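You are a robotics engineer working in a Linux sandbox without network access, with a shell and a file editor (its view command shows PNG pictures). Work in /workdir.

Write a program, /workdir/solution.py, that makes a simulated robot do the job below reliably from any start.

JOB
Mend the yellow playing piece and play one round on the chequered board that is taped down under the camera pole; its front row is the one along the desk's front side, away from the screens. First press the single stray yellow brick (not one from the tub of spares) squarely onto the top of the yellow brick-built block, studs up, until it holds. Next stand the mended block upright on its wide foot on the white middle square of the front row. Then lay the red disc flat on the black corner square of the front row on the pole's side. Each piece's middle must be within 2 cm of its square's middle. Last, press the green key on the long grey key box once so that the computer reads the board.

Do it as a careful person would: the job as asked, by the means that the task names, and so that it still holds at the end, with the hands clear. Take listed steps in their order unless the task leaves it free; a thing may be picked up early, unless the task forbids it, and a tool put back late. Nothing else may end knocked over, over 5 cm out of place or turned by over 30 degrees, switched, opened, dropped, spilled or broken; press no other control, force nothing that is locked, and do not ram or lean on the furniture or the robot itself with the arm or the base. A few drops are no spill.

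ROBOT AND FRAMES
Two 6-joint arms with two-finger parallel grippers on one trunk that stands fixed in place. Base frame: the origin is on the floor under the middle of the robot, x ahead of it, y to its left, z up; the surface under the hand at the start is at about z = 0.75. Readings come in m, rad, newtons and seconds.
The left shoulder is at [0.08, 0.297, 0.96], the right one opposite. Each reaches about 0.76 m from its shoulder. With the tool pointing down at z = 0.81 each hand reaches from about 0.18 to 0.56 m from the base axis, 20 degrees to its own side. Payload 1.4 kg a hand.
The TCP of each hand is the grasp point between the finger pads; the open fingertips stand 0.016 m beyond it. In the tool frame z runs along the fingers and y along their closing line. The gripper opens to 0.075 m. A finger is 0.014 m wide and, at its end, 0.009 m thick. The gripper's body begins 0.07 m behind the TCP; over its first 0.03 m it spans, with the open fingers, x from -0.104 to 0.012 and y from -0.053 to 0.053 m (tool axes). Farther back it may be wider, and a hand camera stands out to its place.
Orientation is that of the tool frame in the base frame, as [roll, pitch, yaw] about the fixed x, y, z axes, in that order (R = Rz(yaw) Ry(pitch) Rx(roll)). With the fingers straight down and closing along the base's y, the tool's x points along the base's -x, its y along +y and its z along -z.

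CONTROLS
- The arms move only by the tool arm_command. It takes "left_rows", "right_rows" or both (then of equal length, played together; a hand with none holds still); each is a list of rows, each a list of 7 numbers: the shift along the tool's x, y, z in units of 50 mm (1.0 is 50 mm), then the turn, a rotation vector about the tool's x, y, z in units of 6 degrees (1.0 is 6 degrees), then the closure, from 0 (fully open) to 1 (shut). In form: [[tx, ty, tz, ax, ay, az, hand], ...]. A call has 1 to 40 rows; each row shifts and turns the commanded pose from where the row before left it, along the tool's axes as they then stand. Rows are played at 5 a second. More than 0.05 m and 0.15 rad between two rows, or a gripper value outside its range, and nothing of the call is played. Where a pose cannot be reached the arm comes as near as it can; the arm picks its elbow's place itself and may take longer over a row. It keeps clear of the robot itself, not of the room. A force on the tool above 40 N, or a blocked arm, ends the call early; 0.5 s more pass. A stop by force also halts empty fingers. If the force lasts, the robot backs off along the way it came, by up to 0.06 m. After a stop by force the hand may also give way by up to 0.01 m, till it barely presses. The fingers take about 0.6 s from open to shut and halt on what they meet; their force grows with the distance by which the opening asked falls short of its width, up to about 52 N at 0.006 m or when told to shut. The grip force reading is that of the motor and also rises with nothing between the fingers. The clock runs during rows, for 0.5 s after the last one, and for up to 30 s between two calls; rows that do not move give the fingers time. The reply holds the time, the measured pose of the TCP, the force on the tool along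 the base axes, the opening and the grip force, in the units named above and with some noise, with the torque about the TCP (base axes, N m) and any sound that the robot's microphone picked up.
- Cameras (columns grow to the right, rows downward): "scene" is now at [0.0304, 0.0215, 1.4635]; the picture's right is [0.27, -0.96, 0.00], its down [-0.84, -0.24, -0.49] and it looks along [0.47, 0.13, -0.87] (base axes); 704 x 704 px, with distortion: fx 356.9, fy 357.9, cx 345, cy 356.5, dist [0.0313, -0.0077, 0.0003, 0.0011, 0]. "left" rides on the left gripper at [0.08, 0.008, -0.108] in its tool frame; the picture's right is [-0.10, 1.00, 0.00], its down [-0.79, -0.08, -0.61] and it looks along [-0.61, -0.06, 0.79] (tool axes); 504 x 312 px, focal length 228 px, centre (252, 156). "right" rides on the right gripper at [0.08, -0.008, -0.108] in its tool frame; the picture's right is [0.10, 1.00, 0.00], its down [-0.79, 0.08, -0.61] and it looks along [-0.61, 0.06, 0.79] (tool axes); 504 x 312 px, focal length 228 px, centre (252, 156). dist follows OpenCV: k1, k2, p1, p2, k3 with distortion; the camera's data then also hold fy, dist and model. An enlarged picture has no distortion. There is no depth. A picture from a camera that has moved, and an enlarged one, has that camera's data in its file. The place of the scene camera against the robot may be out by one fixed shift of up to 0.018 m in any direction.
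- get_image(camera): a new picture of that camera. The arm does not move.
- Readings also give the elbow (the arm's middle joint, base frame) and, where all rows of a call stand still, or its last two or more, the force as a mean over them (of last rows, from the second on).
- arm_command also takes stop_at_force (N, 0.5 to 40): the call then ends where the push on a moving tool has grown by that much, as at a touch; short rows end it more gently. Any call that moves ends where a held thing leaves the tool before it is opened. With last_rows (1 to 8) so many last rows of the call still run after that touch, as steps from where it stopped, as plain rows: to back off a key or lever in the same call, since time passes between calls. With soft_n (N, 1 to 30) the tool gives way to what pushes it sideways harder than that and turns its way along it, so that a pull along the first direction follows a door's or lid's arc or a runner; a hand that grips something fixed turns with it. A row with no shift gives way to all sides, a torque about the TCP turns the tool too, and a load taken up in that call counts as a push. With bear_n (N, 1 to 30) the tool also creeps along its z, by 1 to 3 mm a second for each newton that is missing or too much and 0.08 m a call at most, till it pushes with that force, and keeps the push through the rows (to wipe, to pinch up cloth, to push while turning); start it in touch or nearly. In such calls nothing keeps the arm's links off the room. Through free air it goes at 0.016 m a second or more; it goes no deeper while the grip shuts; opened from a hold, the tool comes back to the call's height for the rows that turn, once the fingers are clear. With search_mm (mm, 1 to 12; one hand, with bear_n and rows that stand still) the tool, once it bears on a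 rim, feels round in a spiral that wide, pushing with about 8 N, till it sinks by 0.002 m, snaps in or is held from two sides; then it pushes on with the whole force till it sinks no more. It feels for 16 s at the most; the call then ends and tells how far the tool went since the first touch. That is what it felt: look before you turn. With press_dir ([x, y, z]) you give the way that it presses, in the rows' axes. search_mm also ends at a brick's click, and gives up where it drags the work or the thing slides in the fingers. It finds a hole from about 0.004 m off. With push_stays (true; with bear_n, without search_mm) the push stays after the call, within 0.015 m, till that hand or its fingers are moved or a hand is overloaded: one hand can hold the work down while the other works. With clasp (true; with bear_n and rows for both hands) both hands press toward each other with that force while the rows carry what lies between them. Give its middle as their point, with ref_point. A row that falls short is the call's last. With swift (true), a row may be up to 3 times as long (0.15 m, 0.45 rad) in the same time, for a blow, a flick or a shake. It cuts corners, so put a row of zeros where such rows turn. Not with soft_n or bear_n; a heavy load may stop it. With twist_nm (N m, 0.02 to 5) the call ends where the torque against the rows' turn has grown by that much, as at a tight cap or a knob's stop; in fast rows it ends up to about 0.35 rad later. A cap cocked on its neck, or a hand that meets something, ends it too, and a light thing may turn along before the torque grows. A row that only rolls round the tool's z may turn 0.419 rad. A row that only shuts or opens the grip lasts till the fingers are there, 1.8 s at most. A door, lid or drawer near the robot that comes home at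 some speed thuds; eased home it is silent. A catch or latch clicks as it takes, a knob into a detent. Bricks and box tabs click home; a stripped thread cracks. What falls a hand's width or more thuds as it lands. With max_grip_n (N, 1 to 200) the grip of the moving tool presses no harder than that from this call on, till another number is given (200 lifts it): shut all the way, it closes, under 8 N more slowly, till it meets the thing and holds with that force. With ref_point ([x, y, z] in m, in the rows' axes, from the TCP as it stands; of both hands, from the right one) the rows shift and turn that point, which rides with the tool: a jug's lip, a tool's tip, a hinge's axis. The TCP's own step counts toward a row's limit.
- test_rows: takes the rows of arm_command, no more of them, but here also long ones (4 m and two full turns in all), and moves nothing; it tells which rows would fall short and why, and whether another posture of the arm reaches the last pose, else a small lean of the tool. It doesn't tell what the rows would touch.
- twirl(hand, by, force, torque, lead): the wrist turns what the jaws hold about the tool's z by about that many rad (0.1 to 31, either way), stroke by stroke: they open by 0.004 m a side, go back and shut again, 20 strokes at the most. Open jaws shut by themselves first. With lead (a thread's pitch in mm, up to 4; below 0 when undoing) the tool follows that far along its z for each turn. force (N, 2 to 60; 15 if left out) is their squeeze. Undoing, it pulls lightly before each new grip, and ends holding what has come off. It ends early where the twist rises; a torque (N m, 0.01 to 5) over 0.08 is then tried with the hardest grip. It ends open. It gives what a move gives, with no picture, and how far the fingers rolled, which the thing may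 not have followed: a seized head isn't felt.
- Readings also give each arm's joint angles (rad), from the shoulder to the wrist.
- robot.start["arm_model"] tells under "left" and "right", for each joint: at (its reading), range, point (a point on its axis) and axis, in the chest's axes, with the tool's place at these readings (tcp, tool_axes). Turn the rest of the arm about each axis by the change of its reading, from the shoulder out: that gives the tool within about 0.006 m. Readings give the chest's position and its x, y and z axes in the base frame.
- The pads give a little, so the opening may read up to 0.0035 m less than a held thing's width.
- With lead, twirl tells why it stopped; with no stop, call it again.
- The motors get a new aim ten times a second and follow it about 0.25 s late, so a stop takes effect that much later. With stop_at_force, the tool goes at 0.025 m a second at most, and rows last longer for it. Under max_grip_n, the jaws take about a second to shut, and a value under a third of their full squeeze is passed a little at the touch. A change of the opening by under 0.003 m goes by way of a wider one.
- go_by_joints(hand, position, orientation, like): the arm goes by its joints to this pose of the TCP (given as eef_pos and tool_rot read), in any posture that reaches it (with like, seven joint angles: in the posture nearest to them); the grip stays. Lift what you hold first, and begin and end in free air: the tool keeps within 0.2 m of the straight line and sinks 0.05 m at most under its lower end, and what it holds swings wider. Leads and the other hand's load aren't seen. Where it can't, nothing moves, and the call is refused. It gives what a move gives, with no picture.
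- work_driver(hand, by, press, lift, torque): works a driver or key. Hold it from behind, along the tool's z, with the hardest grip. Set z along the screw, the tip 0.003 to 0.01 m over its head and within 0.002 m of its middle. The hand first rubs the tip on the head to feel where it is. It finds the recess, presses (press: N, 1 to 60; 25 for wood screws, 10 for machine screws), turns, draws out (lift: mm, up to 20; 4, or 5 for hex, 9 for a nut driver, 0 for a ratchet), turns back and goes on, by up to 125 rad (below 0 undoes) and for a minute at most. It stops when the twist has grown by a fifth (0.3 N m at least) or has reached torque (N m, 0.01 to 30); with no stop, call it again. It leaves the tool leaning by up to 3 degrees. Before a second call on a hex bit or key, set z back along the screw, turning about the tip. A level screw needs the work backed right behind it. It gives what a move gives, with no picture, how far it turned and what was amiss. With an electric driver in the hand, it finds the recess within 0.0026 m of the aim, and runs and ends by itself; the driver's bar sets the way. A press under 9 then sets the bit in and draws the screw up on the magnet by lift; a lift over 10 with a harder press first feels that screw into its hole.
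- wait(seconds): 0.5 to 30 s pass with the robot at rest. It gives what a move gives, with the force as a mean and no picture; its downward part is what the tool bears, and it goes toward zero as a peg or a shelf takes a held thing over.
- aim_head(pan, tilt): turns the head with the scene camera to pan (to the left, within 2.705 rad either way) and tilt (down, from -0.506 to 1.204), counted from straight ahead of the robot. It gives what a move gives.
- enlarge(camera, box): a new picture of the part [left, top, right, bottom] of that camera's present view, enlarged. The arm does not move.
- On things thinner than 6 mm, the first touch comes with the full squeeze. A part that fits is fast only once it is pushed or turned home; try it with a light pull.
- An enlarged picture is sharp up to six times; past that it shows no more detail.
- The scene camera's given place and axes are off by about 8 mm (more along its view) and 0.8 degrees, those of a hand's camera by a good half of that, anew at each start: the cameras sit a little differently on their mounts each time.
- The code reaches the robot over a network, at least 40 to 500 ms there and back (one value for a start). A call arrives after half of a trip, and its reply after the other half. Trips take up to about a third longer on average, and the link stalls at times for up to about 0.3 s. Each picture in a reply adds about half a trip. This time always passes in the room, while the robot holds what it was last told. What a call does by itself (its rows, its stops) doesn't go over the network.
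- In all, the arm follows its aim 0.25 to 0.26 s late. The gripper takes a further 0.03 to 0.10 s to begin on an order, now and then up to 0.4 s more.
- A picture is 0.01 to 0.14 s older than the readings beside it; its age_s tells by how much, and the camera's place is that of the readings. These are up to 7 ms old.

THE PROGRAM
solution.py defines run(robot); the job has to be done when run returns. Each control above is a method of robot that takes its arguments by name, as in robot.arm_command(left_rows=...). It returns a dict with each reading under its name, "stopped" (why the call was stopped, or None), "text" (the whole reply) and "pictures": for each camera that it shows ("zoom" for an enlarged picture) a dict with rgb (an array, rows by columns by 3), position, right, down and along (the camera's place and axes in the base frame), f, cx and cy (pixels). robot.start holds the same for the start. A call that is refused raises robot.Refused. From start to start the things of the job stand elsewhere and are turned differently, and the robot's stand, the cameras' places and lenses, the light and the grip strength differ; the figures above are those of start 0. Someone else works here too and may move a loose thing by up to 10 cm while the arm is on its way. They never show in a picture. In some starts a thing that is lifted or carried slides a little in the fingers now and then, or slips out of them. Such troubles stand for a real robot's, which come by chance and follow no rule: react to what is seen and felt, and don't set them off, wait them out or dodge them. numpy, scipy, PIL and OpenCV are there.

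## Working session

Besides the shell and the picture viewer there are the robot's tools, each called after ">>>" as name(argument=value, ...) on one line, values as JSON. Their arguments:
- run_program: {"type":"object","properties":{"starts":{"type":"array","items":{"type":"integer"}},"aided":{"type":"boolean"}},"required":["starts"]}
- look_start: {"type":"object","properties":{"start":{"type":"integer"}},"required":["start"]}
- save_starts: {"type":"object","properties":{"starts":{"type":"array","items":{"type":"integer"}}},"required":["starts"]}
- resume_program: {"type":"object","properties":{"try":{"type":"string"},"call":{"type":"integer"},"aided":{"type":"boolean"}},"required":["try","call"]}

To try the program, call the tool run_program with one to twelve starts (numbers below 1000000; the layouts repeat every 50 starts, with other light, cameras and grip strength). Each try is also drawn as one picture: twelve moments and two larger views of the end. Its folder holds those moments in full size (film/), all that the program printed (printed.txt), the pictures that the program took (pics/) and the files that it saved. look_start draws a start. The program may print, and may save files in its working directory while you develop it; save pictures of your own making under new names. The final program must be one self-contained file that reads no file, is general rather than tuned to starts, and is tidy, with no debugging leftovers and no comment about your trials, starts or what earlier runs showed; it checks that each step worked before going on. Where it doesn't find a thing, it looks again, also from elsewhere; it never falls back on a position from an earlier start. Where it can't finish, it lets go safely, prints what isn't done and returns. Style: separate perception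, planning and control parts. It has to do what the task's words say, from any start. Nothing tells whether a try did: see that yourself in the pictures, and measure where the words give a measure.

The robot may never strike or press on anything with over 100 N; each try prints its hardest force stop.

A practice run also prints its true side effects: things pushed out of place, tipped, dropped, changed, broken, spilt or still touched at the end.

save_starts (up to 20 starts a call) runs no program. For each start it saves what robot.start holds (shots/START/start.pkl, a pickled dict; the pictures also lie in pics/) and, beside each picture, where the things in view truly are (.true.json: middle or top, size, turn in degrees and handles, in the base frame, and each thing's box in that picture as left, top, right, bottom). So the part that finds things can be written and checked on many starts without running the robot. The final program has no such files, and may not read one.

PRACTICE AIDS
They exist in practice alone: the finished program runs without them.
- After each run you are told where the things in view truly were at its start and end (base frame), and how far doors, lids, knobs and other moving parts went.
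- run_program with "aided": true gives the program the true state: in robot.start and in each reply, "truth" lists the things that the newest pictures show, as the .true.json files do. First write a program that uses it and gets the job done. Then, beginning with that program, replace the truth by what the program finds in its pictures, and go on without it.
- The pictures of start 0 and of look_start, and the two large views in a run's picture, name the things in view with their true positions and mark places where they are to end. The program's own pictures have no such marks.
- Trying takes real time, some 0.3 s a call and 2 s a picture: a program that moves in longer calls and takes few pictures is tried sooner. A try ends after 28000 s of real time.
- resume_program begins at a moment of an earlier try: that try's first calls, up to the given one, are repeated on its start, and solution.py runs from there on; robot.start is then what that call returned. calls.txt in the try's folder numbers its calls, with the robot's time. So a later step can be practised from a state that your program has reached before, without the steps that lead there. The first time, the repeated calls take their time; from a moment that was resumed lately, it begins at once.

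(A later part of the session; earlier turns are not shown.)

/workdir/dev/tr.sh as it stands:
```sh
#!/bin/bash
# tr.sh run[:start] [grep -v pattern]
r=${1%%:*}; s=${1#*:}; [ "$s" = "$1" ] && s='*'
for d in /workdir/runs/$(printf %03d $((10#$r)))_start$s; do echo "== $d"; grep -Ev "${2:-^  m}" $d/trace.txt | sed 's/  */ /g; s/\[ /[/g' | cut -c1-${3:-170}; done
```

>>> run_program(starts=[52,54,55,56,57,58,60,63,65,67,68,69])

```text
start 52: the program ran to its end; ended at 445 s after 226 calls; force stops 0; side effects: none; picture: runs/033_start52/film.png
truly, at the start (base frame, m): middle brick middle [0.187, 0.055, 0.774], turned 100.0 degrees; block middle [0.195, 0.056, 0.755], turned 100.0 degrees; front centre square top [0.529, 0.113, 0.753], turned -90.0 degrees; disc middle [0.338, -0.135, 0.753], turned 99.0 degrees; front right square top [0.529, 0.055, 0.753], turned -90.0 degrees; read key middle [0.549, -0.194, 0.782], slid to -0.0 (shut 0.0, open 0.002); top brick middle [0.32, 0.18, 0.755], turned -90.0 degrees; lower brick middle [0.187, 0.055, 0.764], turned 100.0 degrees; foot brick middle [0.179, 0.054, 0.755], turned 100.0 degrees; camera shutter middle [0.573, 0.091, 1.225], slid to 0.022 (shut 0.0, open 0.022); white wire middle [0.55, 0.45, 0.754]; hint key middle [0.549, -0.228, 0.781], slid to -0.0 (shut 0.0, open 0.002); new key middle [0.549, -0.262, 0.781], slid to -0.0 (shut 0.0, open 0.002); red wire middle [0.589, 0.468, 0.754]; key box middle [0.545, -0.27, 0.765], turned -90.0 degrees; save key middle [0.549, -0.296, 0.781], slid to -0.0 (shut 0.0, open 0.002)
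truly, at the end (base frame, m): middle brick middle [0.525, 0.12, 0.777], turned 150.0 degrees; block middle [0.529, 0.127, 0.758], turned 150.0 degrees; front centre square top [0.529, 0.113, 0.753], turned -90.0 degrees; disc middle [0.528, 0.053, 0.756], turned 53.0 degrees; front right square top [0.529, 0.055, 0.753], turned -90.0 degrees; read key middle [0.549, -0.194, 0.782], slid to -0.0 (shut 0.0, open 0.002); level dial middle [0.547, -0.34, 0.788], turned to 0.0 degrees (shut 0.0, open 70.0); save key middle [0.549, -0.296, 0.781], slid to -0.0 (shut 0.0, open 0.002); new key middle [0.549, -0.262, 0.781], slid to -0.0 (shut 0.0, open 0.002); key box middle [0.545, -0.27, 0.765], turned -90.0 degrees; white wire middle [0.55, 0.45, 0.754]; hint key middle [0.549, -0.228, 0.781], slid to -0.0 (shut 0.0, open 0.002); piece tray middle [0.575, -0.485, 0.761], turned -90.0 degrees; red wire middle [0.589, 0.468, 0.754]; top brick middle [0.525, 0.12, 0.787], turned -30.0 degrees; lower brick middle [0.525, 0.12, 0.768], turned 150.0 degrees
truly, parts that move: read key slides from 0 (shut) to 2 (open) mm: -0 at the start, -0 to 1.5 on the way, -0 at the end; camera shutter slides from 0 (shut) to 22 (open) mm: 22 at the start, 22 to 22 on the way, 22 at the end; hint key slides from 0 (shut) to 2 (open) mm: -0 at the start, -0 to -0 on the way, -0 at the end; new key slides from 0 (shut) to 2 (open) mm: -0 at the start, -0 to -0 on the way, -0 at the end; save key slides from 0 (shut) to 2 (open) mm: -0 at the start, -0 to -0 on the way, -0 at the end; level dial turns from 0 (shut) to 70 (open) degrees: 0 at the start, 0 to 0 on the way, 0 at the end; wide monitor power key slides from 0 (shut) to 2 (open) mm: -0 at the start, -0 to -0 on the way, -0 at the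 end
t210 press<press snap, pop 
t427 sink<tap click 
All steps are done.

start 54: the program ran to its end; ended at 323 s after 201 calls; force stops 0; side effects: none; picture: runs/033_start54/film.png
truly, at the start (base frame, m): middle brick middle [0.322, -0.004, 0.774], turned 64.0 degrees; block middle [0.329, -0.008, 0.755], turned 64.0 degrees; front centre square top [0.579, 0.163, 0.753], turned -90.0 degrees; disc middle [0.386, -0.008, 0.753], turned 102.0 degrees; front right square top [0.579, 0.105, 0.753], turned -90.0 degrees; read key middle [0.599, -0.144, 0.782], slid to -0.0 (shut 0.0, open 0.002); top brick middle [0.37, 0.23, 0.755], turned -90.0 degrees; lower brick middle [0.322, -0.004, 0.764], turned 64.0 degrees; foot brick middle [0.315, -0.001, 0.755], turned 64.0 degrees; hint key middle [0.599, -0.178, 0.781], slid to -0.0 (shut 0.0, open 0.002); new key middle [0.599, -0.212, 0.781], slid to -0.0 (shut 0.0, open 0.002); key box middle [0.595, -0.22, 0.765], turned -90.0 degrees; save key middle [0.599, -0.246, 0.781], slid to -0.0 (shut 0.0, open 0.002); level dial middle [0.597, -0.29, 0.788], turned to 0.0 degrees (shut 0.0, open 70.0); camera shutter middle [0.623, 0.141, 1.225], slid to 0.022 (shut 0.0, open 0.022); white wire middle [0.6, 0.5, 0.754]
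truly, at the end (base frame, m): middle brick middle [0.577, 0.166, 0.777], turned 165.0 degrees; block middle [0.579, 0.174, 0.758], turned 165.0 degrees; front centre square top [0.579, 0.163, 0.753], turned -90.0 degrees; disc middle [0.58, 0.106, 0.756], turned 102.0 degrees; front right square top [0.579, 0.105, 0.753], turned -90.0 degrees; read key middle [0.599, -0.144, 0.782], slid to -0.0 (shut 0.0, open 0.002); level dial middle [0.597, -0.29, 0.788], turned to 0.0 degrees (shut 0.0, open 70.0); save key middle [0.599, -0.246, 0.781], slid to -0.0 (shut 0.0, open 0.002); white wire middle [0.6, 0.5, 0.754]; new key middle [0.599, -0.212, 0.781], slid to -0.0 (shut 0.0, open 0.002); key box middle [0.595, -0.22, 0.765], turned -90.0 degrees; piece tray middle [0.625, -0.435, 0.761], turned -90.0 degrees; top brick middle [0.577, 0.166, 0.787], turned -15.0 degrees; hint key middle [0.599, -0.178, 0.781], slid to -0.0 (shut 0.0, open 0.002); lower brick middle [0.577, 0.166, 0.768], turned 165.0 degrees; foot brick middle [0.575, 0.159, 0.758], turned 165.0 degrees
truly, parts that move: read key slides from 0 (shut) to 2 (open) mm: -0 at the start, -0 to 1.5 on the way, -0 at the end; hint key slides from 0 (shut) to 2 (open) mm: -0 at the start, -0 to -0 on the way, -0 at the end; new key slides from 0 (shut) to 2 (open) mm: -0 at the start, -0 to -0 on the way, -0 at the end; save key slides from 0 (shut) to 2 (open) mm: -0 at the start, -0 to -0 on the way, -0 at the end; level dial turns from 0 (shut) to 70 (open) degrees: 0 at the start, 0 to 0 on the way, 0 at the end; camera shutter slides from 0 (shut) to 22 (open) mm: 22 at the start, 22 to 22 on the way, 22 at the end; upright monitor power key slides from 0 (shut) to 2 (open) mm: -0 at the start,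 -0 to -0 on the way, -0 at the end; brighter key slides from 0 (shut) to 2 (open) mm: -0 at the start, -0 to -0 on the way, -0 at the end
t109 press<press snap 
t308 sink<tap click 
All steps are done.

start 55: the program ran to its end; ended at 287 s after 185 calls; force stops 0; side effects: none; picture: runs/033_start55/film.png
truly, at the start (base frame, m): middle brick middle [0.449, 0.004, 0.774], turned -139.0 degrees; block middle [0.444, 0.01, 0.755], turned -139.0 degrees; front centre square top [0.579, 0.113, 0.753], turned -90.0 degrees; disc middle [0.425, -0.07, 0.753], turned 62.0 degrees; front right square top [0.579, 0.055, 0.753], turned -90.0 degrees; read key middle [0.599, -0.194, 0.782], slid to -0.0 (shut 0.0, open 0.002); top brick middle [0.37, 0.18, 0.755], turned -90.0 degrees; lower brick middle [0.449, 0.004, 0.764], turned -139.0 degrees; hint key middle [0.599, -0.228, 0.781], slid to -0.0 (shut 0.0, open 0.002); new key middle [0.599, -0.262, 0.781], slid to -0.0 (shut 0.0, open 0.002); key box middle [0.595, -0.27, 0.765], turned -90.0 degrees; save key middle [0.599, -0.296, 0.781], slid to -0.0 (shut 0.0, open 0.002); white wire middle [0.6, 0.45, 0.754]; camera shutter middle [0.623, 0.091, 1.225], slid to 0.022 (shut 0.0, open 0.022); red wire middle [0.639, 0.468, 0.754]
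truly, at the end (base frame, m): middle brick middle [0.582, 0.114, 0.777], turned -104.0 degrees; block middle [0.575, 0.116, 0.758], turned -104.0 degrees; front centre square top [0.579, 0.113, 0.753], turned -90.0 degrees; disc middle [0.581, 0.047, 0.756], turned 127.0 degrees; front right square top [0.579, 0.055, 0.753], turned -90.0 degrees; read key middle [0.599, -0.194, 0.782], slid to -0.0 (shut 0.0, open 0.002); level dial middle [0.597, -0.34, 0.788], turned to 0.0 degrees (shut 0.0, open 70.0); save key middle [0.599, -0.296, 0.781], slid to -0.0 (shut 0.0, open 0.002); new key middle [0.599, -0.262, 0.781], slid to -0.0 (shut 0.0, open 0.002); key box middle [0.595, -0.27, 0.765], turned -90.0 degrees; white wire middle [0.6, 0.45, 0.754]; hint key middle [0.599, -0.228, 0.781], slid to -0.0 (shut 0.0, open 0.002); piece tray middle [0.625, -0.485, 0.761], turned -90.0 degrees; red wire middle [0.639, 0.468, 0.754]
truly, parts that move: read key slides from 0 (shut) to 2 (open) mm: -0 at the start, -0 to 1.5 on the way, -0 at the end; hint key slides from 0 (shut) to 2 (open) mm: -0 at the start, -0 to -0 on the way, -0 at the end; new key slides from 0 (shut) to 2 (open) mm: -0 at the start, -0 to -0 on the way, -0 at the end; save key slides from 0 (shut) to 2 (open) mm: -0 at the start, -0 to -0 on the way, -0 at the end; camera shutter slides from 0 (shut) to 22 (open) mm: 22 at the start, 22 to 22 on the way, 22 at the end; level dial turns from 0 (shut) to 70 (open) degrees: 0 at the start, 0 to 0 on the way, 0 at the end; brighter key slides from 0 (shut) to 2 (open) mm: -0 at the start, -0 to -0 on the way, -0 at the end; upright monitor power key slides from 0 (shut) to 2 (open) mm: -0 at the start, -0 to -0 on the way, -0 at the end
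t90 press<press snap, pop 
t271 sink<tap click 
All steps are done.

start 56: the program ran to its end; ended at 266 s after 189 calls; force stops 0; side effects: none; picture: runs/033_start56/film.png
truly, at the start (base frame, m): middle brick middle [0.364, 0.082, 0.774], turned 55.0 degrees; block middle [0.371, 0.077, 0.755], turned 55.0 degrees; front centre square top [0.579, 0.063, 0.753], turned -90.0 degrees; disc middle [0.333, -0.03, 0.753], turned 42.0 degrees; front right square top [0.579, 0.005, 0.753], turned -90.0 degrees; read key middle [0.599, -0.244, 0.782], slid to -0.0 (shut 0.0, open 0.002); lower brick middle [0.364, 0.082, 0.764], turned 55.0 degrees; top brick middle [0.37, 0.13, 0.755], turned -90.0 degrees; foot brick middle [0.357, 0.086, 0.755], turned 55.0 degrees; hint key middle [0.599, -0.278, 0.781], slid to -0.0 (shut 0.0, open 0.002); new key middle [0.599, -0.312, 0.781], slid to -0.0 (shut 0.0, open 0.002); key box middle [0.595, -0.32, 0.765], turned -90.0 degrees; save key middle [0.599, -0.346, 0.781], slid to -0.0 (shut 0.0, open 0.002); camera shutter middle [0.623, 0.041, 1.225], slid to 0.022 (shut 0.0, open 0.022); level dial middle [0.597, -0.39, 0.788], turned to 0.0 degrees (shut 0.0, open 70.0)
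truly, at the end (base frame, m): middle brick middle [0.581, 0.065, 0.777], turned 60.0 degrees; block middle [0.588, 0.061, 0.758], turned 60.0 degrees; front centre square top [0.579, 0.063, 0.753], turned -90.0 degrees; disc middle [0.582, 0.004, 0.756], turned 73.0 degrees; front right square top [0.579, 0.005, 0.753], turned -90.0 degrees; read key middle [0.599, -0.244, 0.782], slid to -0.0 (shut 0.0, open 0.002); level dial middle [0.597, -0.39, 0.788], turned to 0.0 degrees (shut 0.0, open 70.0); save key middle [0.599, -0.346, 0.781], slid to -0.0 (shut 0.0, open 0.002); new key middle [0.599, -0.312, 0.781], slid to -0.0 (shut 0.0, open 0.002); key box middle [0.595, -0.32, 0.765], turned -90.0 degrees; hint key middle [0.599, -0.278, 0.781], slid to -0.0 (shut 0.0, open 0.002); white wire middle [0.6, 0.4, 0.754]; red wire middle [0.639, 0.418, 0.754]; computer mouse middle [0.57, 0.635, 0.769], turned -82.0 degrees; piece tray middle [0.625, -0.535, 0.761], turned -90.0 degrees
truly, parts that move: read key slides from 0 (shut) to 2 (open) mm: -0 at the start, -0 to 1.5 on the way, -0 at the end; hint key slides from 0 (shut) to 2 (open) mm: -0 at the start, -0 to -0 on the way, -0 at the end; new key slides from 0 (shut) to 2 (open) mm: -0 at the start, -0 to -0 on the way, -0 at the end; save key slides from 0 (shut) to 2 (open) mm: -0 at the start, -0 to -0 on the way, -0 at the end; camera shutter slides from 0 (shut) to 22 (open) mm: 22 at the start, 22 to 22 on the way, 22 at the end; level dial turns from 0 (shut) to 70 (open) degrees: 0 at the start, 0 to 0 on the way, 0 at the end; upright monitor power key slides from 0 (shut) to 2 (open) mm: -0 at the start, -0 to -0 on the way, -0 at the end; brighter key slides from 0 (shut) to 2 (open) mm: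 -0 at the start, -0 to -0 on the way, -0 at the end
t86 press<press snap 
t254 sink<tap click 
All steps are done.

start 57: the program ran to its end; ended at 405 s after 232 calls; force stops 0; side effects: none; picture: runs/033_start57/film.png
truly, at the start (base frame, m): middle brick middle [0.274, 0.119, 0.774], turned 59.0 degrees; block middle [0.281, 0.115, 0.755], turned 59.0 degrees; front centre square top [0.479, 0.113, 0.753], turned -90.0 degrees; disc middle [0.211, -0.046, 0.753], turned 75.0 degrees; front right square top [0.479, 0.055, 0.753], turned -90.0 degrees; read key middle [0.499, -0.194, 0.782], slid to -0.0 (shut 0.0, open 0.002); hint key middle [0.499, -0.228, 0.781], slid to -0.0 (shut 0.0, open 0.002); top brick middle [0.27, 0.18, 0.755], turned -90.0 degrees; new key middle [0.499, -0.262, 0.781], slid to -0.0 (shut 0.0, open 0.002); lower brick middle [0.274, 0.119, 0.764], turned 59.0 degrees; key box middle [0.495, -0.27, 0.765], turned -90.0 degrees; save key middle [0.499, -0.296, 0.781], slid to -0.0 (shut 0.0, open 0.002); foot brick middle [0.267, 0.123, 0.755], turned 59.0 degrees; level dial middle [0.497, -0.34, 0.788], turned to 0.0 degrees (shut 0.0, open 70.0); white wire middle [0.5, 0.45, 0.754]; camera lead middle [0.659, -0.176, 1.079]
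truly, at the end (base frame, m): middle brick middle [0.476, 0.117, 0.777], turned 75.0 degrees; block middle [0.484, 0.115, 0.758], turned 75.0 degrees; front centre square top [0.479, 0.113, 0.753], turned -90.0 degrees; disc middle [0.477, 0.053, 0.756], turned -142.0 degrees; front right square top [0.479, 0.055, 0.753], turned -90.0 degrees; read key middle [0.499, -0.194, 0.782], slid to -0.0 (shut 0.0, open 0.002); level dial middle [0.497, -0.34, 0.788], turned to 0.0 degrees (shut 0.0, open 70.0); save key middle [0.499, -0.296, 0.781], slid to -0.0 (shut 0.0, open 0.002); new key middle [0.499, -0.262, 0.781], slid to -0.0 (shut 0.0, open 0.002); key box middle [0.495, -0.27, 0.765], turned -90.0 degrees; white wire middle [0.5, 0.45, 0.754]; hint key middle [0.499, -0.228, 0.781], slid to -0.0 (shut 0.0, open 0.002); piece tray middle [0.525, -0.485, 0.761], turned -90.0 degrees; red wire middle [0.539, 0.468, 0.754]; top brick middle [0.476, 0.117, 0.787], turned -105.0 degrees; foot brick middle [0.468, 0.119, 0.758], turned 75.0 degrees
truly, parts that move: read key slides from 0 (shut) to 2 (open) mm: -0 at the start, -0 to 1.5 on the way, -0 at the end; hint key slides from 0 (shut) to 2 (open) mm: -0 at the start, -0 to -0 on the way, -0 at the end; new key slides from 0 (shut) to 2 (open) mm: -0 at the start, -0 to -0 on the way, -0 at the end; save key slides from 0 (shut) to 2 (open) mm: -0 at the start, -0 to -0 on the way, -0 at the end; level dial turns from 0 (shut) to 70 (open) degrees: 0 at the start, 0 to 0 on the way, 0 at the end; camera shutter slides from 0 (shut) to 22 (open) mm: 22 at the start, 22 to 22 on the way, 22 at the end
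t111 press<press snap 
t389 sink<tap click 
All steps are done.

start 58: the program ran to its end; ended at 248 s after 178 calls; force stops 0; side effects: none; picture: runs/033_start58/film.png
truly, at the start (base frame, m): middle brick middle [0.401, 0.035, 0.774], turned 83.0 degrees; block middle [0.409, 0.034, 0.755], turned 83.0 degrees; front centre square top [0.529, 0.063, 0.753], turned -90.0 degrees; disc middle [0.375, -0.052, 0.753], turned 91.0 degrees; front right square top [0.529, 0.005, 0.753], turned -90.0 degrees; read key middle [0.549, -0.244, 0.782], slid to -0.0 (shut 0.0, open 0.002); top brick middle [0.32, 0.13, 0.755], turned -90.0 degrees; lower brick middle [0.401, 0.035, 0.764], turned 83.0 degrees; foot brick middle [0.393, 0.036, 0.755], turned 83.0 degrees; new key middle [0.549, -0.312, 0.781], slid to -0.0 (shut 0.0, open 0.002); key box middle [0.545, -0.32, 0.765], turned -90.0 degrees; save key middle [0.549, -0.346, 0.781], slid to -0.0 (shut 0.0, open 0.002); level dial middle [0.547, -0.39, 0.788], turned to 0.0 degrees (shut 0.0, open 70.0); white wire middle [0.55, 0.4, 0.754]; camera shutter middle [0.573, 0.041, 1.225], slid to 0.022 (shut 0.0, open 0.022); camera lead middle [0.709, -0.226, 1.079]
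truly, at the end (base frame, m): middle brick middle [0.528, 0.065, 0.777], turned 60.0 degrees; block middle [0.535, 0.061, 0.758], turned 60.0 degrees; front centre square top [0.529, 0.063, 0.753], turned -90.0 degrees; disc middle [0.53, 0.0, 0.756], turned 73.0 degrees; front right square top [0.529, 0.005, 0.753], turned -90.0 degrees; read key middle [0.549, -0.244, 0.782], slid to -0.0 (shut 0.0, open 0.002); level dial middle [0.547, -0.39, 0.788], turned to 0.0 degrees (shut 0.0, open 70.0); save key middle [0.549, -0.346, 0.781], slid to -0.0 (shut 0.0, open 0.002); new key middle [0.549, -0.312, 0.781], slid to -0.0 (shut 0.0, open 0.002); key box middle [0.545, -0.32, 0.765], turned -90.0 degrees; hint key middle [0.549, -0.278, 0.781], slid to -0.0 (shut 0.0, open 0.002); white wire middle [0.55, 0.4, 0.754]; red wire middle [0.589, 0.418, 0.754]; piece tray middle [0.575, -0.535, 0.761], turned -90.0 degrees; computer mouse middle [0.52, 0.635, 0.769], turned -82.0 degrees; top brick middle [0.528, 0.065, 0.787], turned -120.0 degrees
truly, parts that move: read key slides from 0 (shut) to 2 (open) mm: -0 at the start, -0 to 1.5 on the way, -0 at the end; new key slides from 0 (shut) to 2 (open) mm: -0 at the start, -0 to -0 on the way, -0 at the end; save key slides from 0 (shut) to 2 (open) mm: -0 at the start, -0 to -0 on the way, -0 at the end; level dial turns from 0 (shut) to 70 (open) degrees: 0 at the start, 0 to 0 on the way, 0 at the end; camera shutter slides from 0 (shut) to 22 (open) mm: 22 at the start, 22 to 22 on the way, 22 at the end; hint key slides from 0 (shut) to 2 (open) mm: -0 at the start, -0 to -0 on the way, -0 at the end; wide monitor power key slides from 0 (shut) to 2 (open) mm: -0 at the start, -0 to -0 on the way, -0 at the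 end; upright monitor power key slides from 0 (shut) to 2 (open) mm: -0 at the start, -0 to -0 on the way, -0 at the end
t76 press<press snap 
t235 sink<tap click 
All steps are done.

start 60: the program ran to its end; ended at 306 s after 179 calls; force stops 0; side effects: none; picture: runs/033_start60/film.png
truly, at the start (base frame, m): middle brick middle [0.248, 0.031, 0.774], turned -116.0 degrees; block middle [0.241, 0.034, 0.755], turned -116.0 degrees; front centre square top [0.529, 0.063, 0.753], turned -90.0 degrees; disc middle [0.431, -0.277, 0.753], turned 160.0 degrees; front right square top [0.529, 0.005, 0.753], turned -90.0 degrees; read key middle [0.549, -0.244, 0.782], slid to -0.0 (shut 0.0, open 0.002); top brick middle [0.32, 0.13, 0.755], turned -90.0 degrees; lower brick middle [0.248, 0.031, 0.764], turned -116.0 degrees; foot brick middle [0.255, 0.027, 0.755], turned -116.0 degrees; hint key middle [0.549, -0.278, 0.781], slid to -0.0 (shut 0.0, open 0.002); new key middle [0.549, -0.312, 0.781], slid to -0.0 (shut 0.0, open 0.002); key box middle [0.545, -0.32, 0.765], turned -90.0 degrees; save key middle [0.549, -0.346, 0.781], slid to -0.0 (shut 0.0, open 0.002); level dial middle [0.547, -0.39, 0.788], turned to 0.0 degrees (shut 0.0, open 70.0); camera shutter middle [0.573, 0.041, 1.225], slid to 0.022 (shut 0.0, open 0.022); white wire middle [0.55, 0.4, 0.754]
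truly, at the end (base frame, m): middle brick middle [0.528, 0.066, 0.777], turned -30.0 degrees; block middle [0.524, 0.059, 0.758], turned -30.0 degrees; front centre square top [0.529, 0.063, 0.753], turned -90.0 degrees; disc middle [0.532, 0.003, 0.756], turned -114.0 degrees; front right square top [0.529, 0.005, 0.753], turned -90.0 degrees; read key middle [0.549, -0.244, 0.782], slid to -0.0 (shut 0.0, open 0.002); level dial middle [0.547, -0.39, 0.788], turned to 0.0 degrees (shut 0.0, open 70.0); save key middle [0.549, -0.346, 0.781], slid to -0.0 (shut 0.0, open 0.002); new key middle [0.549, -0.312, 0.781], slid to -0.0 (shut 0.0, open 0.002); key box middle [0.545, -0.32, 0.765], turned -90.0 degrees; hint key middle [0.549, -0.278, 0.781], slid to -0.0 (shut 0.0, open 0.002); white wire middle [0.55, 0.4, 0.754]; red wire middle [0.589, 0.418, 0.754]; computer mouse middle [0.52, 0.635, 0.769], turned -82.0 degrees; piece tray middle [0.575, -0.535, 0.761], turned -90.0 degrees
truly, parts that move: read key slides from 0 (shut) to 2 (open) mm: -0 at the start, -0 to 1.5 on the way, -0 at the end; hint key slides from 0 (shut) to 2 (open) mm: -0 at the start, -0 to -0 on the way, -0 at the end; new key slides from 0 (shut) to 2 (open) mm: -0 at the start, -0 to -0 on the way, -0 at the end; save key slides from 0 (shut) to 2 (open) mm: -0 at the start, -0 to -0 on the way, -0 at the end; level dial turns from 0 (shut) to 70 (open) degrees: 0 at the start, 0 to 0 on the way, 0 at the end; camera shutter slides from 0 (shut) to 22 (open) mm: 22 at the start, 22 to 22 on the way, 22 at the end; wide monitor power key slides from 0 (shut) to 2 (open) mm: -0 at the start, -0 to -0 on the way, -0 at the end; upright monitor power key slides from 0 (shut) to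 2 (open) mm: -0 at the start, -0 to -0 on the way, -0 at the end
t78 press<press snap 
t288 sink<tap click 
All steps are done.

start 63: the program ran to its end; ended at 422 s after 251 calls; force stops 0; side effects: none; picture: runs/033_start63/film.png
truly, at the start (base frame, m): middle brick middle [0.227, 0.104, 0.774], turned -56.0 degrees; block middle [0.22, 0.099, 0.755], turned -56.0 degrees; front centre square top [0.529, 0.063, 0.753], turned -90.0 degrees; disc middle [0.219, -0.104, 0.753], turned 74.0 degrees; front right square top [0.529, 0.005, 0.753], turned -90.0 degrees; read key middle [0.549, -0.244, 0.782], slid to -0.0 (shut 0.0, open 0.002); top brick middle [0.32, 0.13, 0.755], turned -90.0 degrees; lower brick middle [0.227, 0.104, 0.764], turned -56.0 degrees; foot brick middle [0.234, 0.108, 0.755], turned -56.0 degrees; camera shutter middle [0.573, 0.041, 1.225], slid to 0.022 (shut 0.0, open 0.022); hint key middle [0.549, -0.278, 0.781], slid to -0.0 (shut 0.0, open 0.002); white wire middle [0.55, 0.4, 0.754]; new key middle [0.549, -0.312, 0.781], slid to -0.0 (shut 0.0, open 0.002); key box middle [0.545, -0.32, 0.765], turned -90.0 degrees
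truly, at the end (base frame, m): middle brick middle [0.529, 0.064, 0.777], turned -135.0 degrees; block middle [0.524, 0.07, 0.758], turned -135.0 degrees; front centre square top [0.529, 0.063, 0.753], turned -90.0 degrees; disc middle [0.529, -0.001, 0.756], turned 126.0 degrees; front right square top [0.529, 0.005, 0.753], turned -90.0 degrees; read key middle [0.549, -0.244, 0.782], slid to -0.0 (shut 0.0, open 0.002); level dial middle [0.547, -0.39, 0.788], turned to 0.0 degrees (shut 0.0, open 70.0); save key middle [0.549, -0.346, 0.781], slid to -0.0 (shut 0.0, open 0.002); new key middle [0.549, -0.312, 0.781], slid to -0.0 (shut 0.0, open 0.002); key box middle [0.545, -0.32, 0.765], turned -90.0 degrees; hint key middle [0.549, -0.278, 0.781], slid to -0.0 (shut 0.0, open 0.002); white wire middle [0.55, 0.4, 0.754]; red wire middle [0.589, 0.418, 0.754]; piece tray middle [0.575, -0.535, 0.761], turned -90.0 degrees
truly, parts that move: read key slides from 0 (shut) to 2 (open) mm: -0 at the start, -0 to 1.5 on the way, -0 at the end; camera shutter slides from 0 (shut) to 22 (open) mm: 22 at the start, 22 to 22 on the way, 22 at the end; hint key slides from 0 (shut) to 2 (open) mm: -0 at the start, -0 to -0 on the way, -0 at the end; new key slides from 0 (shut) to 2 (open) mm: -0 at the start, -0 to -0 on the way, -0 at the end; level dial turns from 0 (shut) to 70 (open) degrees: 0 at the start, 0 to 0 on the way, 0 at the end; save key slides from 0 (shut) to 2 (open) mm: -0 at the start, -0 to -0 on the way, -0 at the end; wide monitor power key slides from 0 (shut) to 2 (open) mm: -0 at the start, -0 to -0 on the way, -0 at the end; upright monitor power key slides from 0 (shut) to 2 (open) mm: -0 at the start, -0 to -0 on the way, -0 at the end
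t77 press<press snap 
t217 travel<carry_over  stopped in row 10 (right hand): the held thing left the tool; the commanded pose
Setback: stopped in row 10 (right hand): the held thing left the tool; the commanded pose is now the measured one
t408 sink<tap click 
All steps are done.

start 65: the program ran to its end; ended at 296 s after 177 calls; force stops 0; side effects: none; picture: runs/033_start65/film.png
truly, at the start (base frame, m): middle brick middle [0.372, 0.127, 0.774], turned 119.0 degrees; block middle [0.379, 0.131, 0.755], turned 119.0 degrees; front centre square top [0.529, 0.113, 0.753], turned -90.0 degrees; disc middle [0.375, -0.155, 0.753], turned -13.0 degrees; front right square top [0.529, 0.055, 0.753], turned -90.0 degrees; read key middle [0.549, -0.194, 0.782], slid to -0.0 (shut 0.0, open 0.002); lower brick middle [0.372, 0.127, 0.764], turned 119.0 degrees; foot brick middle [0.365, 0.123, 0.755], turned 119.0 degrees; top brick middle [0.32, 0.18, 0.755], turned -90.0 degrees; hint key middle [0.549, -0.228, 0.781], slid to -0.0 (shut 0.0, open 0.002); new key middle [0.549, -0.262, 0.781], slid to -0.0 (shut 0.0, open 0.002); key box middle [0.545, -0.27, 0.765], turned -90.0 degrees; save key middle [0.549, -0.296, 0.781], slid to -0.0 (shut 0.0, open 0.002); level dial middle [0.547, -0.34, 0.788], turned to 0.0 degrees (shut 0.0, open 70.0); camera shutter middle [0.573, 0.091, 1.225], slid to 0.022 (shut 0.0, open 0.022); camera lead middle [0.709, -0.176, 1.079]
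truly, at the end (base frame, m): middle brick middle [0.526, 0.119, 0.777], turned 165.0 degrees; block middle [0.529, 0.127, 0.758], turned 165.0 degrees; front centre square top [0.529, 0.113, 0.753], turned -90.0 degrees; disc middle [0.526, 0.048, 0.756], turned -16.0 degrees; front right square top [0.529, 0.055, 0.753], turned -90.0 degrees; read key middle [0.549, -0.194, 0.782], slid to -0.0 (shut 0.0, open 0.002); level dial middle [0.547, -0.34, 0.788], turned to 0.0 degrees (shut 0.0, open 70.0); save key middle [0.549, -0.296, 0.781], slid to -0.0 (shut 0.0, open 0.002); new key middle [0.549, -0.262, 0.781], slid to -0.0 (shut 0.0, open 0.002); key box middle [0.545, -0.27, 0.765], turned -90.0 degrees; white wire middle [0.55, 0.45, 0.754]; hint key middle [0.549, -0.228, 0.781], slid to -0.0 (shut 0.0, open 0.002); piece tray middle [0.575, -0.485, 0.761], turned -90.0 degrees; red wire middle [0.589, 0.468, 0.754]; top brick middle [0.526, 0.119, 0.787], turned -15.0 degrees; lower brick middle [0.526, 0.119, 0.768], turned 165.0 degrees
truly, parts that move: read key slides from 0 (shut) to 2 (open) mm: -0 at the start, -0 to 1.5 on the way, -0 at the end; hint key slides from 0 (shut) to 2 (open) mm: -0 at the start, -0 to -0 on the way, -0 at the end; new key slides from 0 (shut) to 2 (open) mm: -0 at the start, -0 to -0 on the way, -0 at the end; save key slides from 0 (shut) to 2 (open) mm: -0 at the start, -0 to -0 on the way, -0 at the end; level dial turns from 0 (shut) to 70 (open) degrees: 0 at the start, 0 to 0 on the way, 0 at the end; camera shutter slides from 0 (shut) to 22 (open) mm: 22 at the start, 22 to 22 on the way, 22 at the end; wide monitor power key slides from 0 (shut) to 2 (open) mm: -0 at the start, -0 to -0 on the way, -0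 at the end; upright monitor power key slides from 0 (shut) to 2 (open) mm: -0 at the start, -0 to -0 on the way, -0 at the end
t100 press<press snap 
t231 place<work_on  stopped in row 4 (left hand): the held thing left the tool; the commanded pose i
Setback: stopped in row 4 (left hand): the held thing left the tool; the commanded pose is now the measured one
t281 sink<tap click 
All steps are done.

start 67: the program ran to its end; ended at 261 s after 174 calls; force stops 0; side effects: none; picture: runs/033_start67/film.png
truly, at the start (base frame, m): middle brick middle [0.236, 0.126, 0.774], turned 166.0 degrees; front centre square top [0.529, 0.113, 0.753], turned -90.0 degrees; disc middle [0.354, -0.123, 0.753], turned 170.0 degrees; front right square top [0.529, 0.055, 0.753], turned -90.0 degrees; read key middle [0.549, -0.194, 0.782], slid to -0.0 (shut 0.0, open 0.002); top brick middle [0.32, 0.18, 0.755], turned -90.0 degrees; lower brick middle [0.236, 0.126, 0.764], turned 166.0 degrees; foot brick middle [0.234, 0.118, 0.755], turned 166.0 degrees; camera shutter middle [0.573, 0.091, 1.225], slid to 0.022 (shut 0.0, open 0.022); hint key middle [0.549, -0.228, 0.781], slid to -0.0 (shut 0.0, open 0.002); new key middle [0.549, -0.262, 0.781], slid to -0.0 (shut 0.0, open 0.002); key box middle [0.545, -0.27, 0.765], turned -90.0 degrees; white wire middle [0.55, 0.45, 0.754]; save key middle [0.549, -0.296, 0.781], slid to -0.0 (shut 0.0, open 0.002); level dial middle [0.547, -0.34, 0.788], turned to 0.0 degrees (shut 0.0, open 70.0); red wire middle [0.589, 0.468, 0.754]
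truly, at the end (base frame, m): middle brick middle [0.53, 0.116, 0.777], turned -106.0 degrees; block middle [0.522, 0.118, 0.758], turned -106.0 degrees; front centre square top [0.529, 0.113, 0.753], turned -90.0 degrees; disc middle [0.533, 0.051, 0.756], turned 124.0 degrees; front right square top [0.529, 0.055, 0.753], turned -90.0 degrees; read key middle [0.549, -0.194, 0.782], slid to -0.0 (shut 0.0, open 0.002); level dial middle [0.547, -0.34, 0.788], turned to 0.0 degrees (shut 0.0, open 70.0); save key middle [0.549, -0.296, 0.781], slid to -0.0 (shut 0.0, open 0.002); new key middle [0.549, -0.262, 0.781], slid to -0.0 (shut 0.0, open 0.002); white wire middle [0.55, 0.45, 0.754]; key box middle [0.545, -0.27, 0.765], turned -90.0 degrees; hint key middle [0.549, -0.228, 0.781], slid to -0.0 (shut 0.0, open 0.002); piece tray middle [0.575, -0.485, 0.761], turned -90.0 degrees; red wire middle [0.589, 0.468, 0.754]; top brick middle [0.53, 0.116, 0.787], turned 74.0 degrees; lower brick middle [0.53, 0.116, 0.768], turned -106.0 degrees
truly, parts that move: read key slides from 0 (shut) to 2 (open) mm: -0 at the start, -0 to 1.5 on the way, -0 at the end; camera shutter slides from 0 (shut) to 22 (open) mm: 22 at the start, 22 to 22 on the way, 22 at the end; hint key slides from 0 (shut) to 2 (open) mm: -0 at the start, -0 to -0 on the way, -0 at the end; new key slides from 0 (shut) to 2 (open) mm: -0 at the start, -0 to -0 on the way, -0 at the end; save key slides from 0 (shut) to 2 (open) mm: -0 at the start, -0 to -0 on the way, -0 at the end; level dial turns from 0 (shut) to 70 (open) degrees: 0 at the start, 0 to 0 on the way, 0 at the end
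t71 press<press snap 
t247 sink<tap click 
All steps are done.

start 68: the program ran to its end; ended at 274 s after 167 calls; force stops 0; side effects: none; picture: runs/033_start68/film.png
truly, at the start (base frame, m): middle brick middle [0.292, -0.041, 0.774], turned 87.0 degrees; block middle [0.3, -0.042, 0.755], turned 87.0 degrees; front centre square top [0.579, 0.113, 0.753], turned -90.0 degrees; disc middle [0.453, -0.168, 0.753], turned 123.0 degrees; front right square top [0.579, 0.055, 0.753], turned -90.0 degrees; read key middle [0.599, -0.194, 0.782], slid to -0.0 (shut 0.0, open 0.002); lower brick middle [0.292, -0.041, 0.764], turned 87.0 degrees; foot brick middle [0.284, -0.041, 0.755], turned 87.0 degrees; top brick middle [0.37, 0.18, 0.755], turned -90.0 degrees; hint key middle [0.599, -0.228, 0.781], slid to -0.0 (shut 0.0, open 0.002); new key middle [0.599, -0.262, 0.781], slid to -0.0 (shut 0.0, open 0.002); key box middle [0.595, -0.27, 0.765], turned -90.0 degrees; save key middle [0.599, -0.296, 0.781], slid to -0.0 (shut 0.0, open 0.002); level dial middle [0.597, -0.34, 0.788], turned to 0.0 degrees (shut 0.0, open 70.0); camera shutter middle [0.623, 0.091, 1.225], slid to 0.022 (shut 0.0, open 0.022); camera lead middle [0.759, -0.176, 1.079]
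truly, at the end (base frame, m): middle brick middle [0.58, 0.117, 0.777], turned 165.0 degrees; block middle [0.582, 0.124, 0.758], turned 165.0 degrees; front centre square top [0.579, 0.113, 0.753], turned -90.0 degrees; disc middle [0.583, 0.053, 0.756], turned -177.0 degrees; front right square top [0.579, 0.055, 0.753], turned -90.0 degrees; read key middle [0.599, -0.194, 0.782], slid to -0.0 (shut 0.0, open 0.002); level dial middle [0.597, -0.34, 0.788], turned to 0.0 degrees (shut 0.0, open 70.0); save key middle [0.599, -0.296, 0.781], slid to -0.0 (shut 0.0, open 0.002); new key middle [0.599, -0.262, 0.781], slid to -0.0 (shut 0.0, open 0.002); key box middle [0.595, -0.27, 0.765], turned -90.0 degrees; white wire middle [0.6, 0.45, 0.754]; hint key middle [0.599, -0.228, 0.781], slid to -0.0 (shut 0.0, open 0.002); piece tray middle [0.625, -0.485, 0.761], turned -90.0 degrees; red wire middle [0.639, 0.468, 0.754]
truly, parts that move: read key slides from 0 (shut) to 2 (open) mm: -0 at the start, -0 to 1.5 on the way, -0 at the end; hint key slides from 0 (shut) to 2 (open) mm: -0 at the start, -0 to -0 on the way, -0 at the end; new key slides from 0 (shut) to 2 (open) mm: -0 at the start, -0 to -0 on the way, -0 at the end; save key slides from 0 (shut) to 2 (open) mm: -0 at the start, -0 to -0 on the way, -0 at the end; level dial turns from 0 (shut) to 70 (open) degrees: 0 at the start, 0 to 0 on the way, 0 at the end; camera shutter slides from 0 (shut) to 22 (open) mm: 22 at the start, 22 to 22 on the way, 22 at the end; upright monitor power key slides from 0 (shut) to 2 (open) mm: -0 at the start, -0 to -0 on the way, -0 at the end; brighter key slides from 0 (shut) to 2 (open) mm: -0 at the start, -0 to -0 on the way, -0 at the end
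t75 press<press snap 
t258 sink<tap click 
All steps are done.

start 69: the program ran to its end; ended at 576 s after 330 calls; force stops 0; side effects: none; picture: runs/033_start69/film.png
truly, at the start (base frame, m): middle brick middle [0.232, -0.044, 0.774], turned -89.0 degrees; block middle [0.224, -0.044, 0.755], turned -89.0 degrees; front centre square top [0.529, 0.063, 0.753], turned -90.0 degrees; disc middle [0.211, -0.139, 0.753], turned 61.0 degrees; front right square top [0.529, 0.005, 0.753], turned -90.0 degrees; read key middle [0.549, -0.244, 0.782], slid to -0.0 (shut 0.0, open 0.002); lower brick middle [0.232, -0.044, 0.764], turned -89.0 degrees; top brick middle [0.32, 0.13, 0.755], turned -90.0 degrees; foot brick middle [0.24, -0.044, 0.755], turned -89.0 degrees; hint key middle [0.549, -0.278, 0.781], slid to -0.0 (shut 0.0, open 0.002); new key middle [0.549, -0.312, 0.781], slid to -0.0 (shut 0.0, open 0.002); key box middle [0.545, -0.32, 0.765], turned -90.0 degrees; save key middle [0.549, -0.346, 0.781], slid to -0.0 (shut 0.0, open 0.002); level dial middle [0.547, -0.39, 0.788], turned to 0.0 degrees (shut 0.0, open 70.0); camera shutter middle [0.573, 0.041, 1.225], slid to 0.022 (shut 0.0, open 0.022); camera lead middle [0.709, -0.226, 1.079]
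truly, at the end (base frame, m): middle brick middle [0.528, 0.069, 0.777], turned -29.0 degrees; block middle [0.524, 0.062, 0.758], turned -29.0 degrees; front centre square top [0.529, 0.063, 0.753], turned -90.0 degrees; disc middle [0.532, 0.004, 0.756], turned -42.0 degrees; front right square top [0.529, 0.005, 0.753], turned -90.0 degrees; read key middle [0.549, -0.244, 0.782], slid to -0.0 (shut 0.0, open 0.002); level dial middle [0.547, -0.39, 0.788], turned to 0.0 degrees (shut 0.0, open 70.0); save key middle [0.549, -0.346, 0.781], slid to -0.0 (shut 0.0, open 0.002); new key middle [0.549, -0.312, 0.781], slid to -0.0 (shut 0.0, open 0.002); key box middle [0.545, -0.32, 0.765], turned -90.0 degrees; hint key middle [0.549, -0.278, 0.781], slid to -0.0 (shut 0.0, open 0.002); white wire middle [0.55, 0.4, 0.754]; red wire middle [0.589, 0.418, 0.754]; piece tray middle [0.575, -0.535, 0.761], turned -90.0 degrees; top brick middle [0.528, 0.069, 0.787], turned -29.0 degrees
truly, parts that move: read key slides from 0 (shut) to 2 (open) mm: -0 at the start, -0 to 1.5 on the way, -0 at the end; hint key slides from 0 (shut) to 2 (open) mm: -0 at the start, -0 to -0 on the way, -0 at the end; new key slides from 0 (shut) to 2 (open) mm: -0 at the start, -0 to -0 on the way, -0 at the end; save key slides from 0 (shut) to 2 (open) mm: -0 at the start, -0 to -0 on the way, -0 at the end; level dial turns from 0 (shut) to 70 (open) degrees: 0 at the start, 0 to 0 on the way, 0 at the end; camera shutter slides from 0 (shut) to 22 (open) mm: 22 at the start, 22 to 22 on the way, 22 at the end; wide monitor power key slides from 0 (shut) to 2 (open) mm: -0 at the start, -0 to -0 on the way, -0 at the end
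t78 press<press snap 
Setback: the left arm cannot go there
Setback: the right arm cannot go there
Setback: the right arm cannot go there
Setback: the right arm cannot go there
Setback: the right arm cannot go there
Setback: the right arm cannot go there
Setback: the right arm cannot go there
Setback: the left arm cannot go there
t564 sink<tap click 
All steps are done.
```

```bash
cd /workdir; dev/tr.sh 33:69 zzz 230 | awk '/explain_fits mended/{f=1} f' | grep -E "explain|plan_tr|PRINT|reach|^ m" | awk '/plan_transfer disc/{f=1} f' | head -n 60
```

```text
plan_transfer disc left m0.87 w49 hold [0. 40.5 140.8] goal [545. -12.5 753. -0. -0. 165.2]
 m117 l travel<sight t167 [362.9 36.1 869.1] F-0.6 op63.8 
 m118 l travel<sight t172 [237.2 -143.9 827.2] F0.4 op63.8 
 m121 l sight<grip t173 [219.4 -142.2 823.9] F-1.9 op63.8 
 m122 l run_in<straddle t175 [219.5 -149.9 800.7] F2.3 op63.8 
 m123 l run_in<straddle t177 [217.1 -146.9 791. ] F1.0 op63.8 (row 5: the arm would meet the robot's body; short by 0.005 m and 0.0 rad)
PRINT Setback: the left arm cannot go there
 m124 l rise<recover t179 [215.1 -142.4 840.9] F-2.5 op63.8 
 m125 l travel<park t188 [346.6 263.3 931.6] F-0.5 op63.8 
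 m126 l travel<park t192 [261.7 379.6 968.6] F0.9 op63.8 
explain_fits mended block [543.3 57.8 753. -0. 0. 151. ]; disc [227.3 -149.4 750. 0. -0. 0. ]
plan_transfer disc left m0.76 w49 hold [0. 40.5 140.8] goal [545. -12.5 753. -0. -0. 165.2]
plan_transfer disc right m0.94 w49 hold [0. -19.6 75.9] goal [318.7 100.7 750. 0. -0. 30. ]
plan_transfer disc right m1.07 w49 hold [0. 28.6 -33.7] goal [545. -9.5 753. -0. -0. 15.2]
 m133 r travel<sight t210 [316.7 -130.6 827.7] F1.8 op63.2 
 m136 r sight<grip t212 [216.2 -159.8 827.3] F-1.2 op63.2 
 m137 r run_in<straddle t213 [217.8 -158.6 827.2] F0.7 op63.2 (row 1: the arm would meet the robot's body; short by 0.011 m and 0.0 rad)
PRINT Setback: the right arm cannot go there
 m138 r rise<recover t215 [214.2 -160.9 889.5] F-2.6 op63.2 
 m139 r travel<park t222 [258.2 -379.4 968.9] F-2.5 op63.2 
explain_fits mended block [543.4 57.8 753. 0. 0. 150.9]; disc [227.3 -149.4 750. -0. 0. 0. ]
plan_transfer disc left m0.76 w49 hold [-0. 40.5 140.8] goal [545. -12.5 753. -0. -0. 165.2]
plan_transfer disc right m0.94 w49 hold [0. -19.6 -75.9] goal [318.7 100.7 750. 0. -0. -120. ]
plan_transfer disc right m1.07 w49 hold [0. 28.6 180. ] goal [545. -9.5 753. -0. -0. -134.8]
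 m146 r travel<sight t238 [310.5 -170.8 828.3] F1.2 op63.2 
 m149 r sight<grip t240 [214.2 -111.3 826.6] F-0.8 op63.2 (row 5: the arm would meet the robot's body; short by 0.003 m and 0.0 rad)
PRINT Setback: the right arm cannot go there
 m150 r rise<recover t243 [218.7 -94.3 890.2] F-2.1 op63.2 
 m151 r travel<park t249 [259.3 -382.1 966.3] F1.4 op63.2 
explain_fits mended block [543.5 57.9 753. -0. 0. 150.9]; disc [227.4 -149.3 750. 0. -0. 0. ]
plan_transfer disc left m0.78 w49 hold [0. 40.5 140.8] goal [545. -12.5 753. -0. -0. 165.2]
plan_transfer disc right m0.85 w49 hold [0. -19.6 75.9] goal [318.7 100.7 750. 0. -0. 30. ]
plan_transfer disc right m1.07 w49 hold [-0. 28.6 -33.7] goal [545. -9.5 753. -0. -0. 15.2]
 m158 r travel<sight t267 [315.6 -129.2 831.2] F2.4 op63.2 
 m161 r sight<grip t269 [215.5 -158.4 829.6] F-0.8 op63.2 
 m162 r run_in<straddle t270 [216.1 -158.3 828.9] F-0.1 op63.2 (row 1: the arm would meet the robot's body; short by 0.011 m and 0.0 rad)
PRINT Setback: the right arm cannot go there
 m163 r rise<recover t272 [212.8 -159.7 890.6] F-2.7 op63.2 
 m164 r travel<park t279 [259.2 -378.6 967.7] F-1.8 op63.2 
explain_fits mended block [543.3 57.8 753. -0. 0. 150.8]; disc [227.3 -149.4 750. -0. -0. 0. ]
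plan_transfer disc left m0.76 w49 hold [0. 40.5 140.8] goal [545. -12.5 753. -0. -0. 165.2]
plan_transfer disc right m0.84 w49 hold [-0. -19.6 -75.9] goal [318.7 100.7 750. -0. 0. -120. ]
plan_transfer disc right m1.07 w49 hold [0. 28.6 -180. ] goal [545. -9.5 753. -0. -0. -134.8]
 m171 r travel<sight t295 [312.1 -169.4 827.8] F1.2 op63.2 
 m174 r sight<grip t297 [214.2 -109. 826. ] F-1.2 op63.2 (row 5: the arm would meet the robot's body; short by 0.003 m and 0.0 rad)
PRINT Setback: the right arm cannot go there
 m175 r rise<recover t300 [218.7 -93.4 888.4] F-2.6 op63.2 
 m176 r travel<park t306 [258.9 -381.3 968. ] F0.6 op63.2 
explain_fits mended block [543.3 57.8 753. 0. 0. 150.9]; disc [227.3 -149.4 750. 0. 0. 0. ]
plan_transfer disc left m0.76 w49 hold [-0. 40.5 140.8] goal [545. -12.5 753. -0. -0. 165.2]
plan_transfer disc right m0.74 w49 hold [0. -19.6 75.9] goal [318.7 100.7 750. 0. 0. 30. ]
plan_transfer disc right m1.07 w49 hold [0. 28.6 -33.7] goal [545. -9.5 753. -0. -0. 15.2]
 m183 r travel<sight t324 [317.5 -130.2 830.8] F1.4 op63.2 
 m186 r sight<grip t327 [216.3 -158.1 828.7] F0.0 op63.2 
 m187 r run_in<straddle t328 [216.3 -158.1 828.7] F0.3 op63.2 (row 1: the arm would meet the robot's body; short by 0.012 m and 0.0 rad)
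PRINT Setback: the right arm cannot go there
 m188 r rise<recover t330 [212.5 -159.4 891.7] F-2.1 op63.2 
 m189 r travel<park t337 [257. -380. 969.7] F-2.3 op63.2 
explain_fits mended block [543.3 57.8 753. -0. -0. 150.9]; disc [227.3 -149.4 750. -0. 0. 0. ]
plan_transfer disc left m0.76 w49 hold [-0. 40.5 140.8] goal [545. -12.5 753. -0. -0. 165.2]
```

```bash
cd /workdir; for s in 52 55; do dev/tr.sh 33:$s zzz 170 | grep -B12 -A16 "snap, pop"; echo; done
```

```text
 m96 l run_in<seat_brick t192 [312.3 45.8 801.1] F1.8 op30.4 
 p35 track_piece e197 o0.94 up1.0 BLOCK 0.77 [311. 51.4 749.8 3.7 1.3 136.2]
 m98 l run_in<seat_brick t196 [311.6 46.1 802.1] F2.0 op30.4 
 m99 l run_in<seat_brick t198 [310.2 47.4 802. ] F0.7 op30.4 
 m100 l run_in<seat_brick t201 [309.5 48.3 800.8] F1.5 op30.4 
 p36 track_piece e192 o0.92 up1.0 BLOCK 0.77 [311.2 51.6 749.8 3.6 1.2 136.4]
 m102 l run_in<seat_brick t204 [311.7 47.1 800.5] F1.1 op30.4 
 p37 track_piece e196 o0.93 up1.0 BLOCK 0.77 [311.3 51.4 749.9 3.7 1.5 136.4]
 m104 l sink<seat_brick t207 [312.3 46.7 798.6] F3.2 op30.4 
 p38 gauge_seat edges BRICK 0.67 [313.9 49.9 778. 3.1 0.4 135.5]
 p38 gauge_seat e168 o0.91 up1.0 BLOCK 0.75 [311.8 51.2 749.8 4.5 1.1 136.4]
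gauge_seat [-0.4 -0.5 1.2 0.6 1.5 -0.8]
 m106 l press<press t210 [312.7 47. 796.1] F15.4 op30.4 snap, pop 
LOADED w32 F15.4/1.1 corr [0.2 0.2 0. 0. 0. 0.3] SNAP
 p39 gauge_seat edges BRICK 0.64 [315.1 50.6 774.7 2.2 -1.1 134.1]
 p39 gauge_seat e179 o0.93 up1.0 BLOCK 0.74 [313.2 51.8 748.9 5.5 -0.5 136.3]
gauge_seat [-0.5 0.5 1.3 1.9 2.7 -2. ]
 m108 l press_home<mend t213 [311.7 45.8 797.4] F2.5 op30.4 
 m109 l rise<holds t216 [308.5 48.3 809.7] F-1.9 op30.4 
 p40 gauge_hold edges BRICK 0.66 [309. 51. 790.2 3.6 2.4 136.5]
 p40 gauge_hold BRICK NONE ['0.67', '0.50', '0.54']
gauge_hold [0.9 0.1 -19.7 0. 3.1 90. ]
 p41 track_piece e192 o0.93 up1.0 BLOCK 0.78 [308.5 53.5 761.9 5.5 0.2 136.4]
 p41 track_piece e188 o0.93 up1.0 BLOCK 0.78 [308.5 53.5 762. 5.5 0.2 136.4]
 m112 l run_in<set_down t220 [313.2 46.7 803.6] F2.0 op30.4 
 m113 l sink<touch_down t222 [312. 46.5 798. ] F2.6 op30.4 
 m114 l sink<touch_down t224 [312.2 46.3 797.8] F3.1 op30.4 
 m115 l sink<touch_down t226 [312.3 46.4 797.9] F1.4 op30.4 
 m116 l set_opening<let_go t227 [312.4 46.5 797.9] F1.6 op39.3 

 m53 l run_in<seat_brick t74 [442.4 -2.5 802.3] F1.7 op14.4 
 m54 l run_in<seat_brick t76 [441.4 -1.9 803.6] F1.1 op14.4 
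 m55 l run_in<seat_brick t78 [441.6 -1.9 802.9] F0.6 op14.4 
 p25 track_piece e202 o0.92 up1.0 BLOCK 0.71 [441.7 -3.8 753. -1.2 -1.2 46.6]
 m57 l run_in<seat_brick t81 [441.2 -2.2 807.6] F0.8 op14.4 
 m58 l run_in<seat_brick t83 [441.1 -3.3 807.1] F1.1 op14.4 
 m59 l run_in<seat_brick t86 [439. -1.5 803.7] F0.4 op14.4 
 p26 track_piece e215 o0.92 up1.0 BLOCK 0.72 [439.4 -2.9 752.8 -1. -0.4 46.3]
 m61 l sink<seat_brick t88 [439.3 -2.2 802.2] F2.2 op14.4 
 p27 gauge_seat edges BRICK 0.63 [439.2 -3.2 781.9 -1.8 -2.4 47.1]
 p27 gauge_seat e186 o0.92 up1.0 BLOCK 0.68 [439.5 -3.1 752.6 -0.1 -0.8 46.4]
gauge_seat [0.4 -0.3 1.2 -2.4 0.1 0.8]
 m63 l press<press t90 [438.5 -3.2 797.3] F13.1 op14.3 snap, pop 
LOADED w16 F13.1/0.4 corr [-0.5 0.2 0. 0. 0. -0.3] SNAP
 p28 gauge_seat edges BRICK 0.65 [437.9 -3.9 777. -1.3 -0.8 46.4]
 p28 gauge_seat e191 o0.91 up1.0 BLOCK 0.68 [437.9 -3.8 749.1 -0.1 0. 46.5]
gauge_seat [1.1 -0.3 1.3 -1.4 0.3 -0.1]
 m65 l press_home<mend t93 [440.5 -2.8 801.1] F2.6 op14.3 
 m66 l rise<holds t96 [438.3 -0.4 809.7] F-2.4 op14.3 
 p29 gauge_hold edges BRICK 0.67 [437.3 -1.1 788.4 0.2 0. 46.8]
 p29 gauge_hold BRICK NONE []
gauge_hold [1.6 -0.4 -21.3 -0. -0.9 -180. ]
 p30 track_piece e200 o0.92 up1.0 BLOCK 0.71 [437.9 0.2 761.3 1.7 -0.3 46.7]
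 p30 track_piece e197 o0.92 up1.0 BLOCK 0.71 [437.9 0.3 761.4 1.7 -0.3 46.7]
 m69 l run_in<set_down t99 [440.4 -4.3 810.4] F1.6 op14.3 
 m70 l run_in<set_down t101 [439.2 -3.1 807.6] F0.9 op14.3 
 m71 l sink<touch_down t103 [439.9 -3.8 803.8] F1.8 op14.3 
 m72 l sink<touch_down t104 [439.4 -3.9 801.8] F2.0 op14.3 
 m73 l sink<touch_down t105 [439.3 -4. 801.3] F2.4 op14.3 
```

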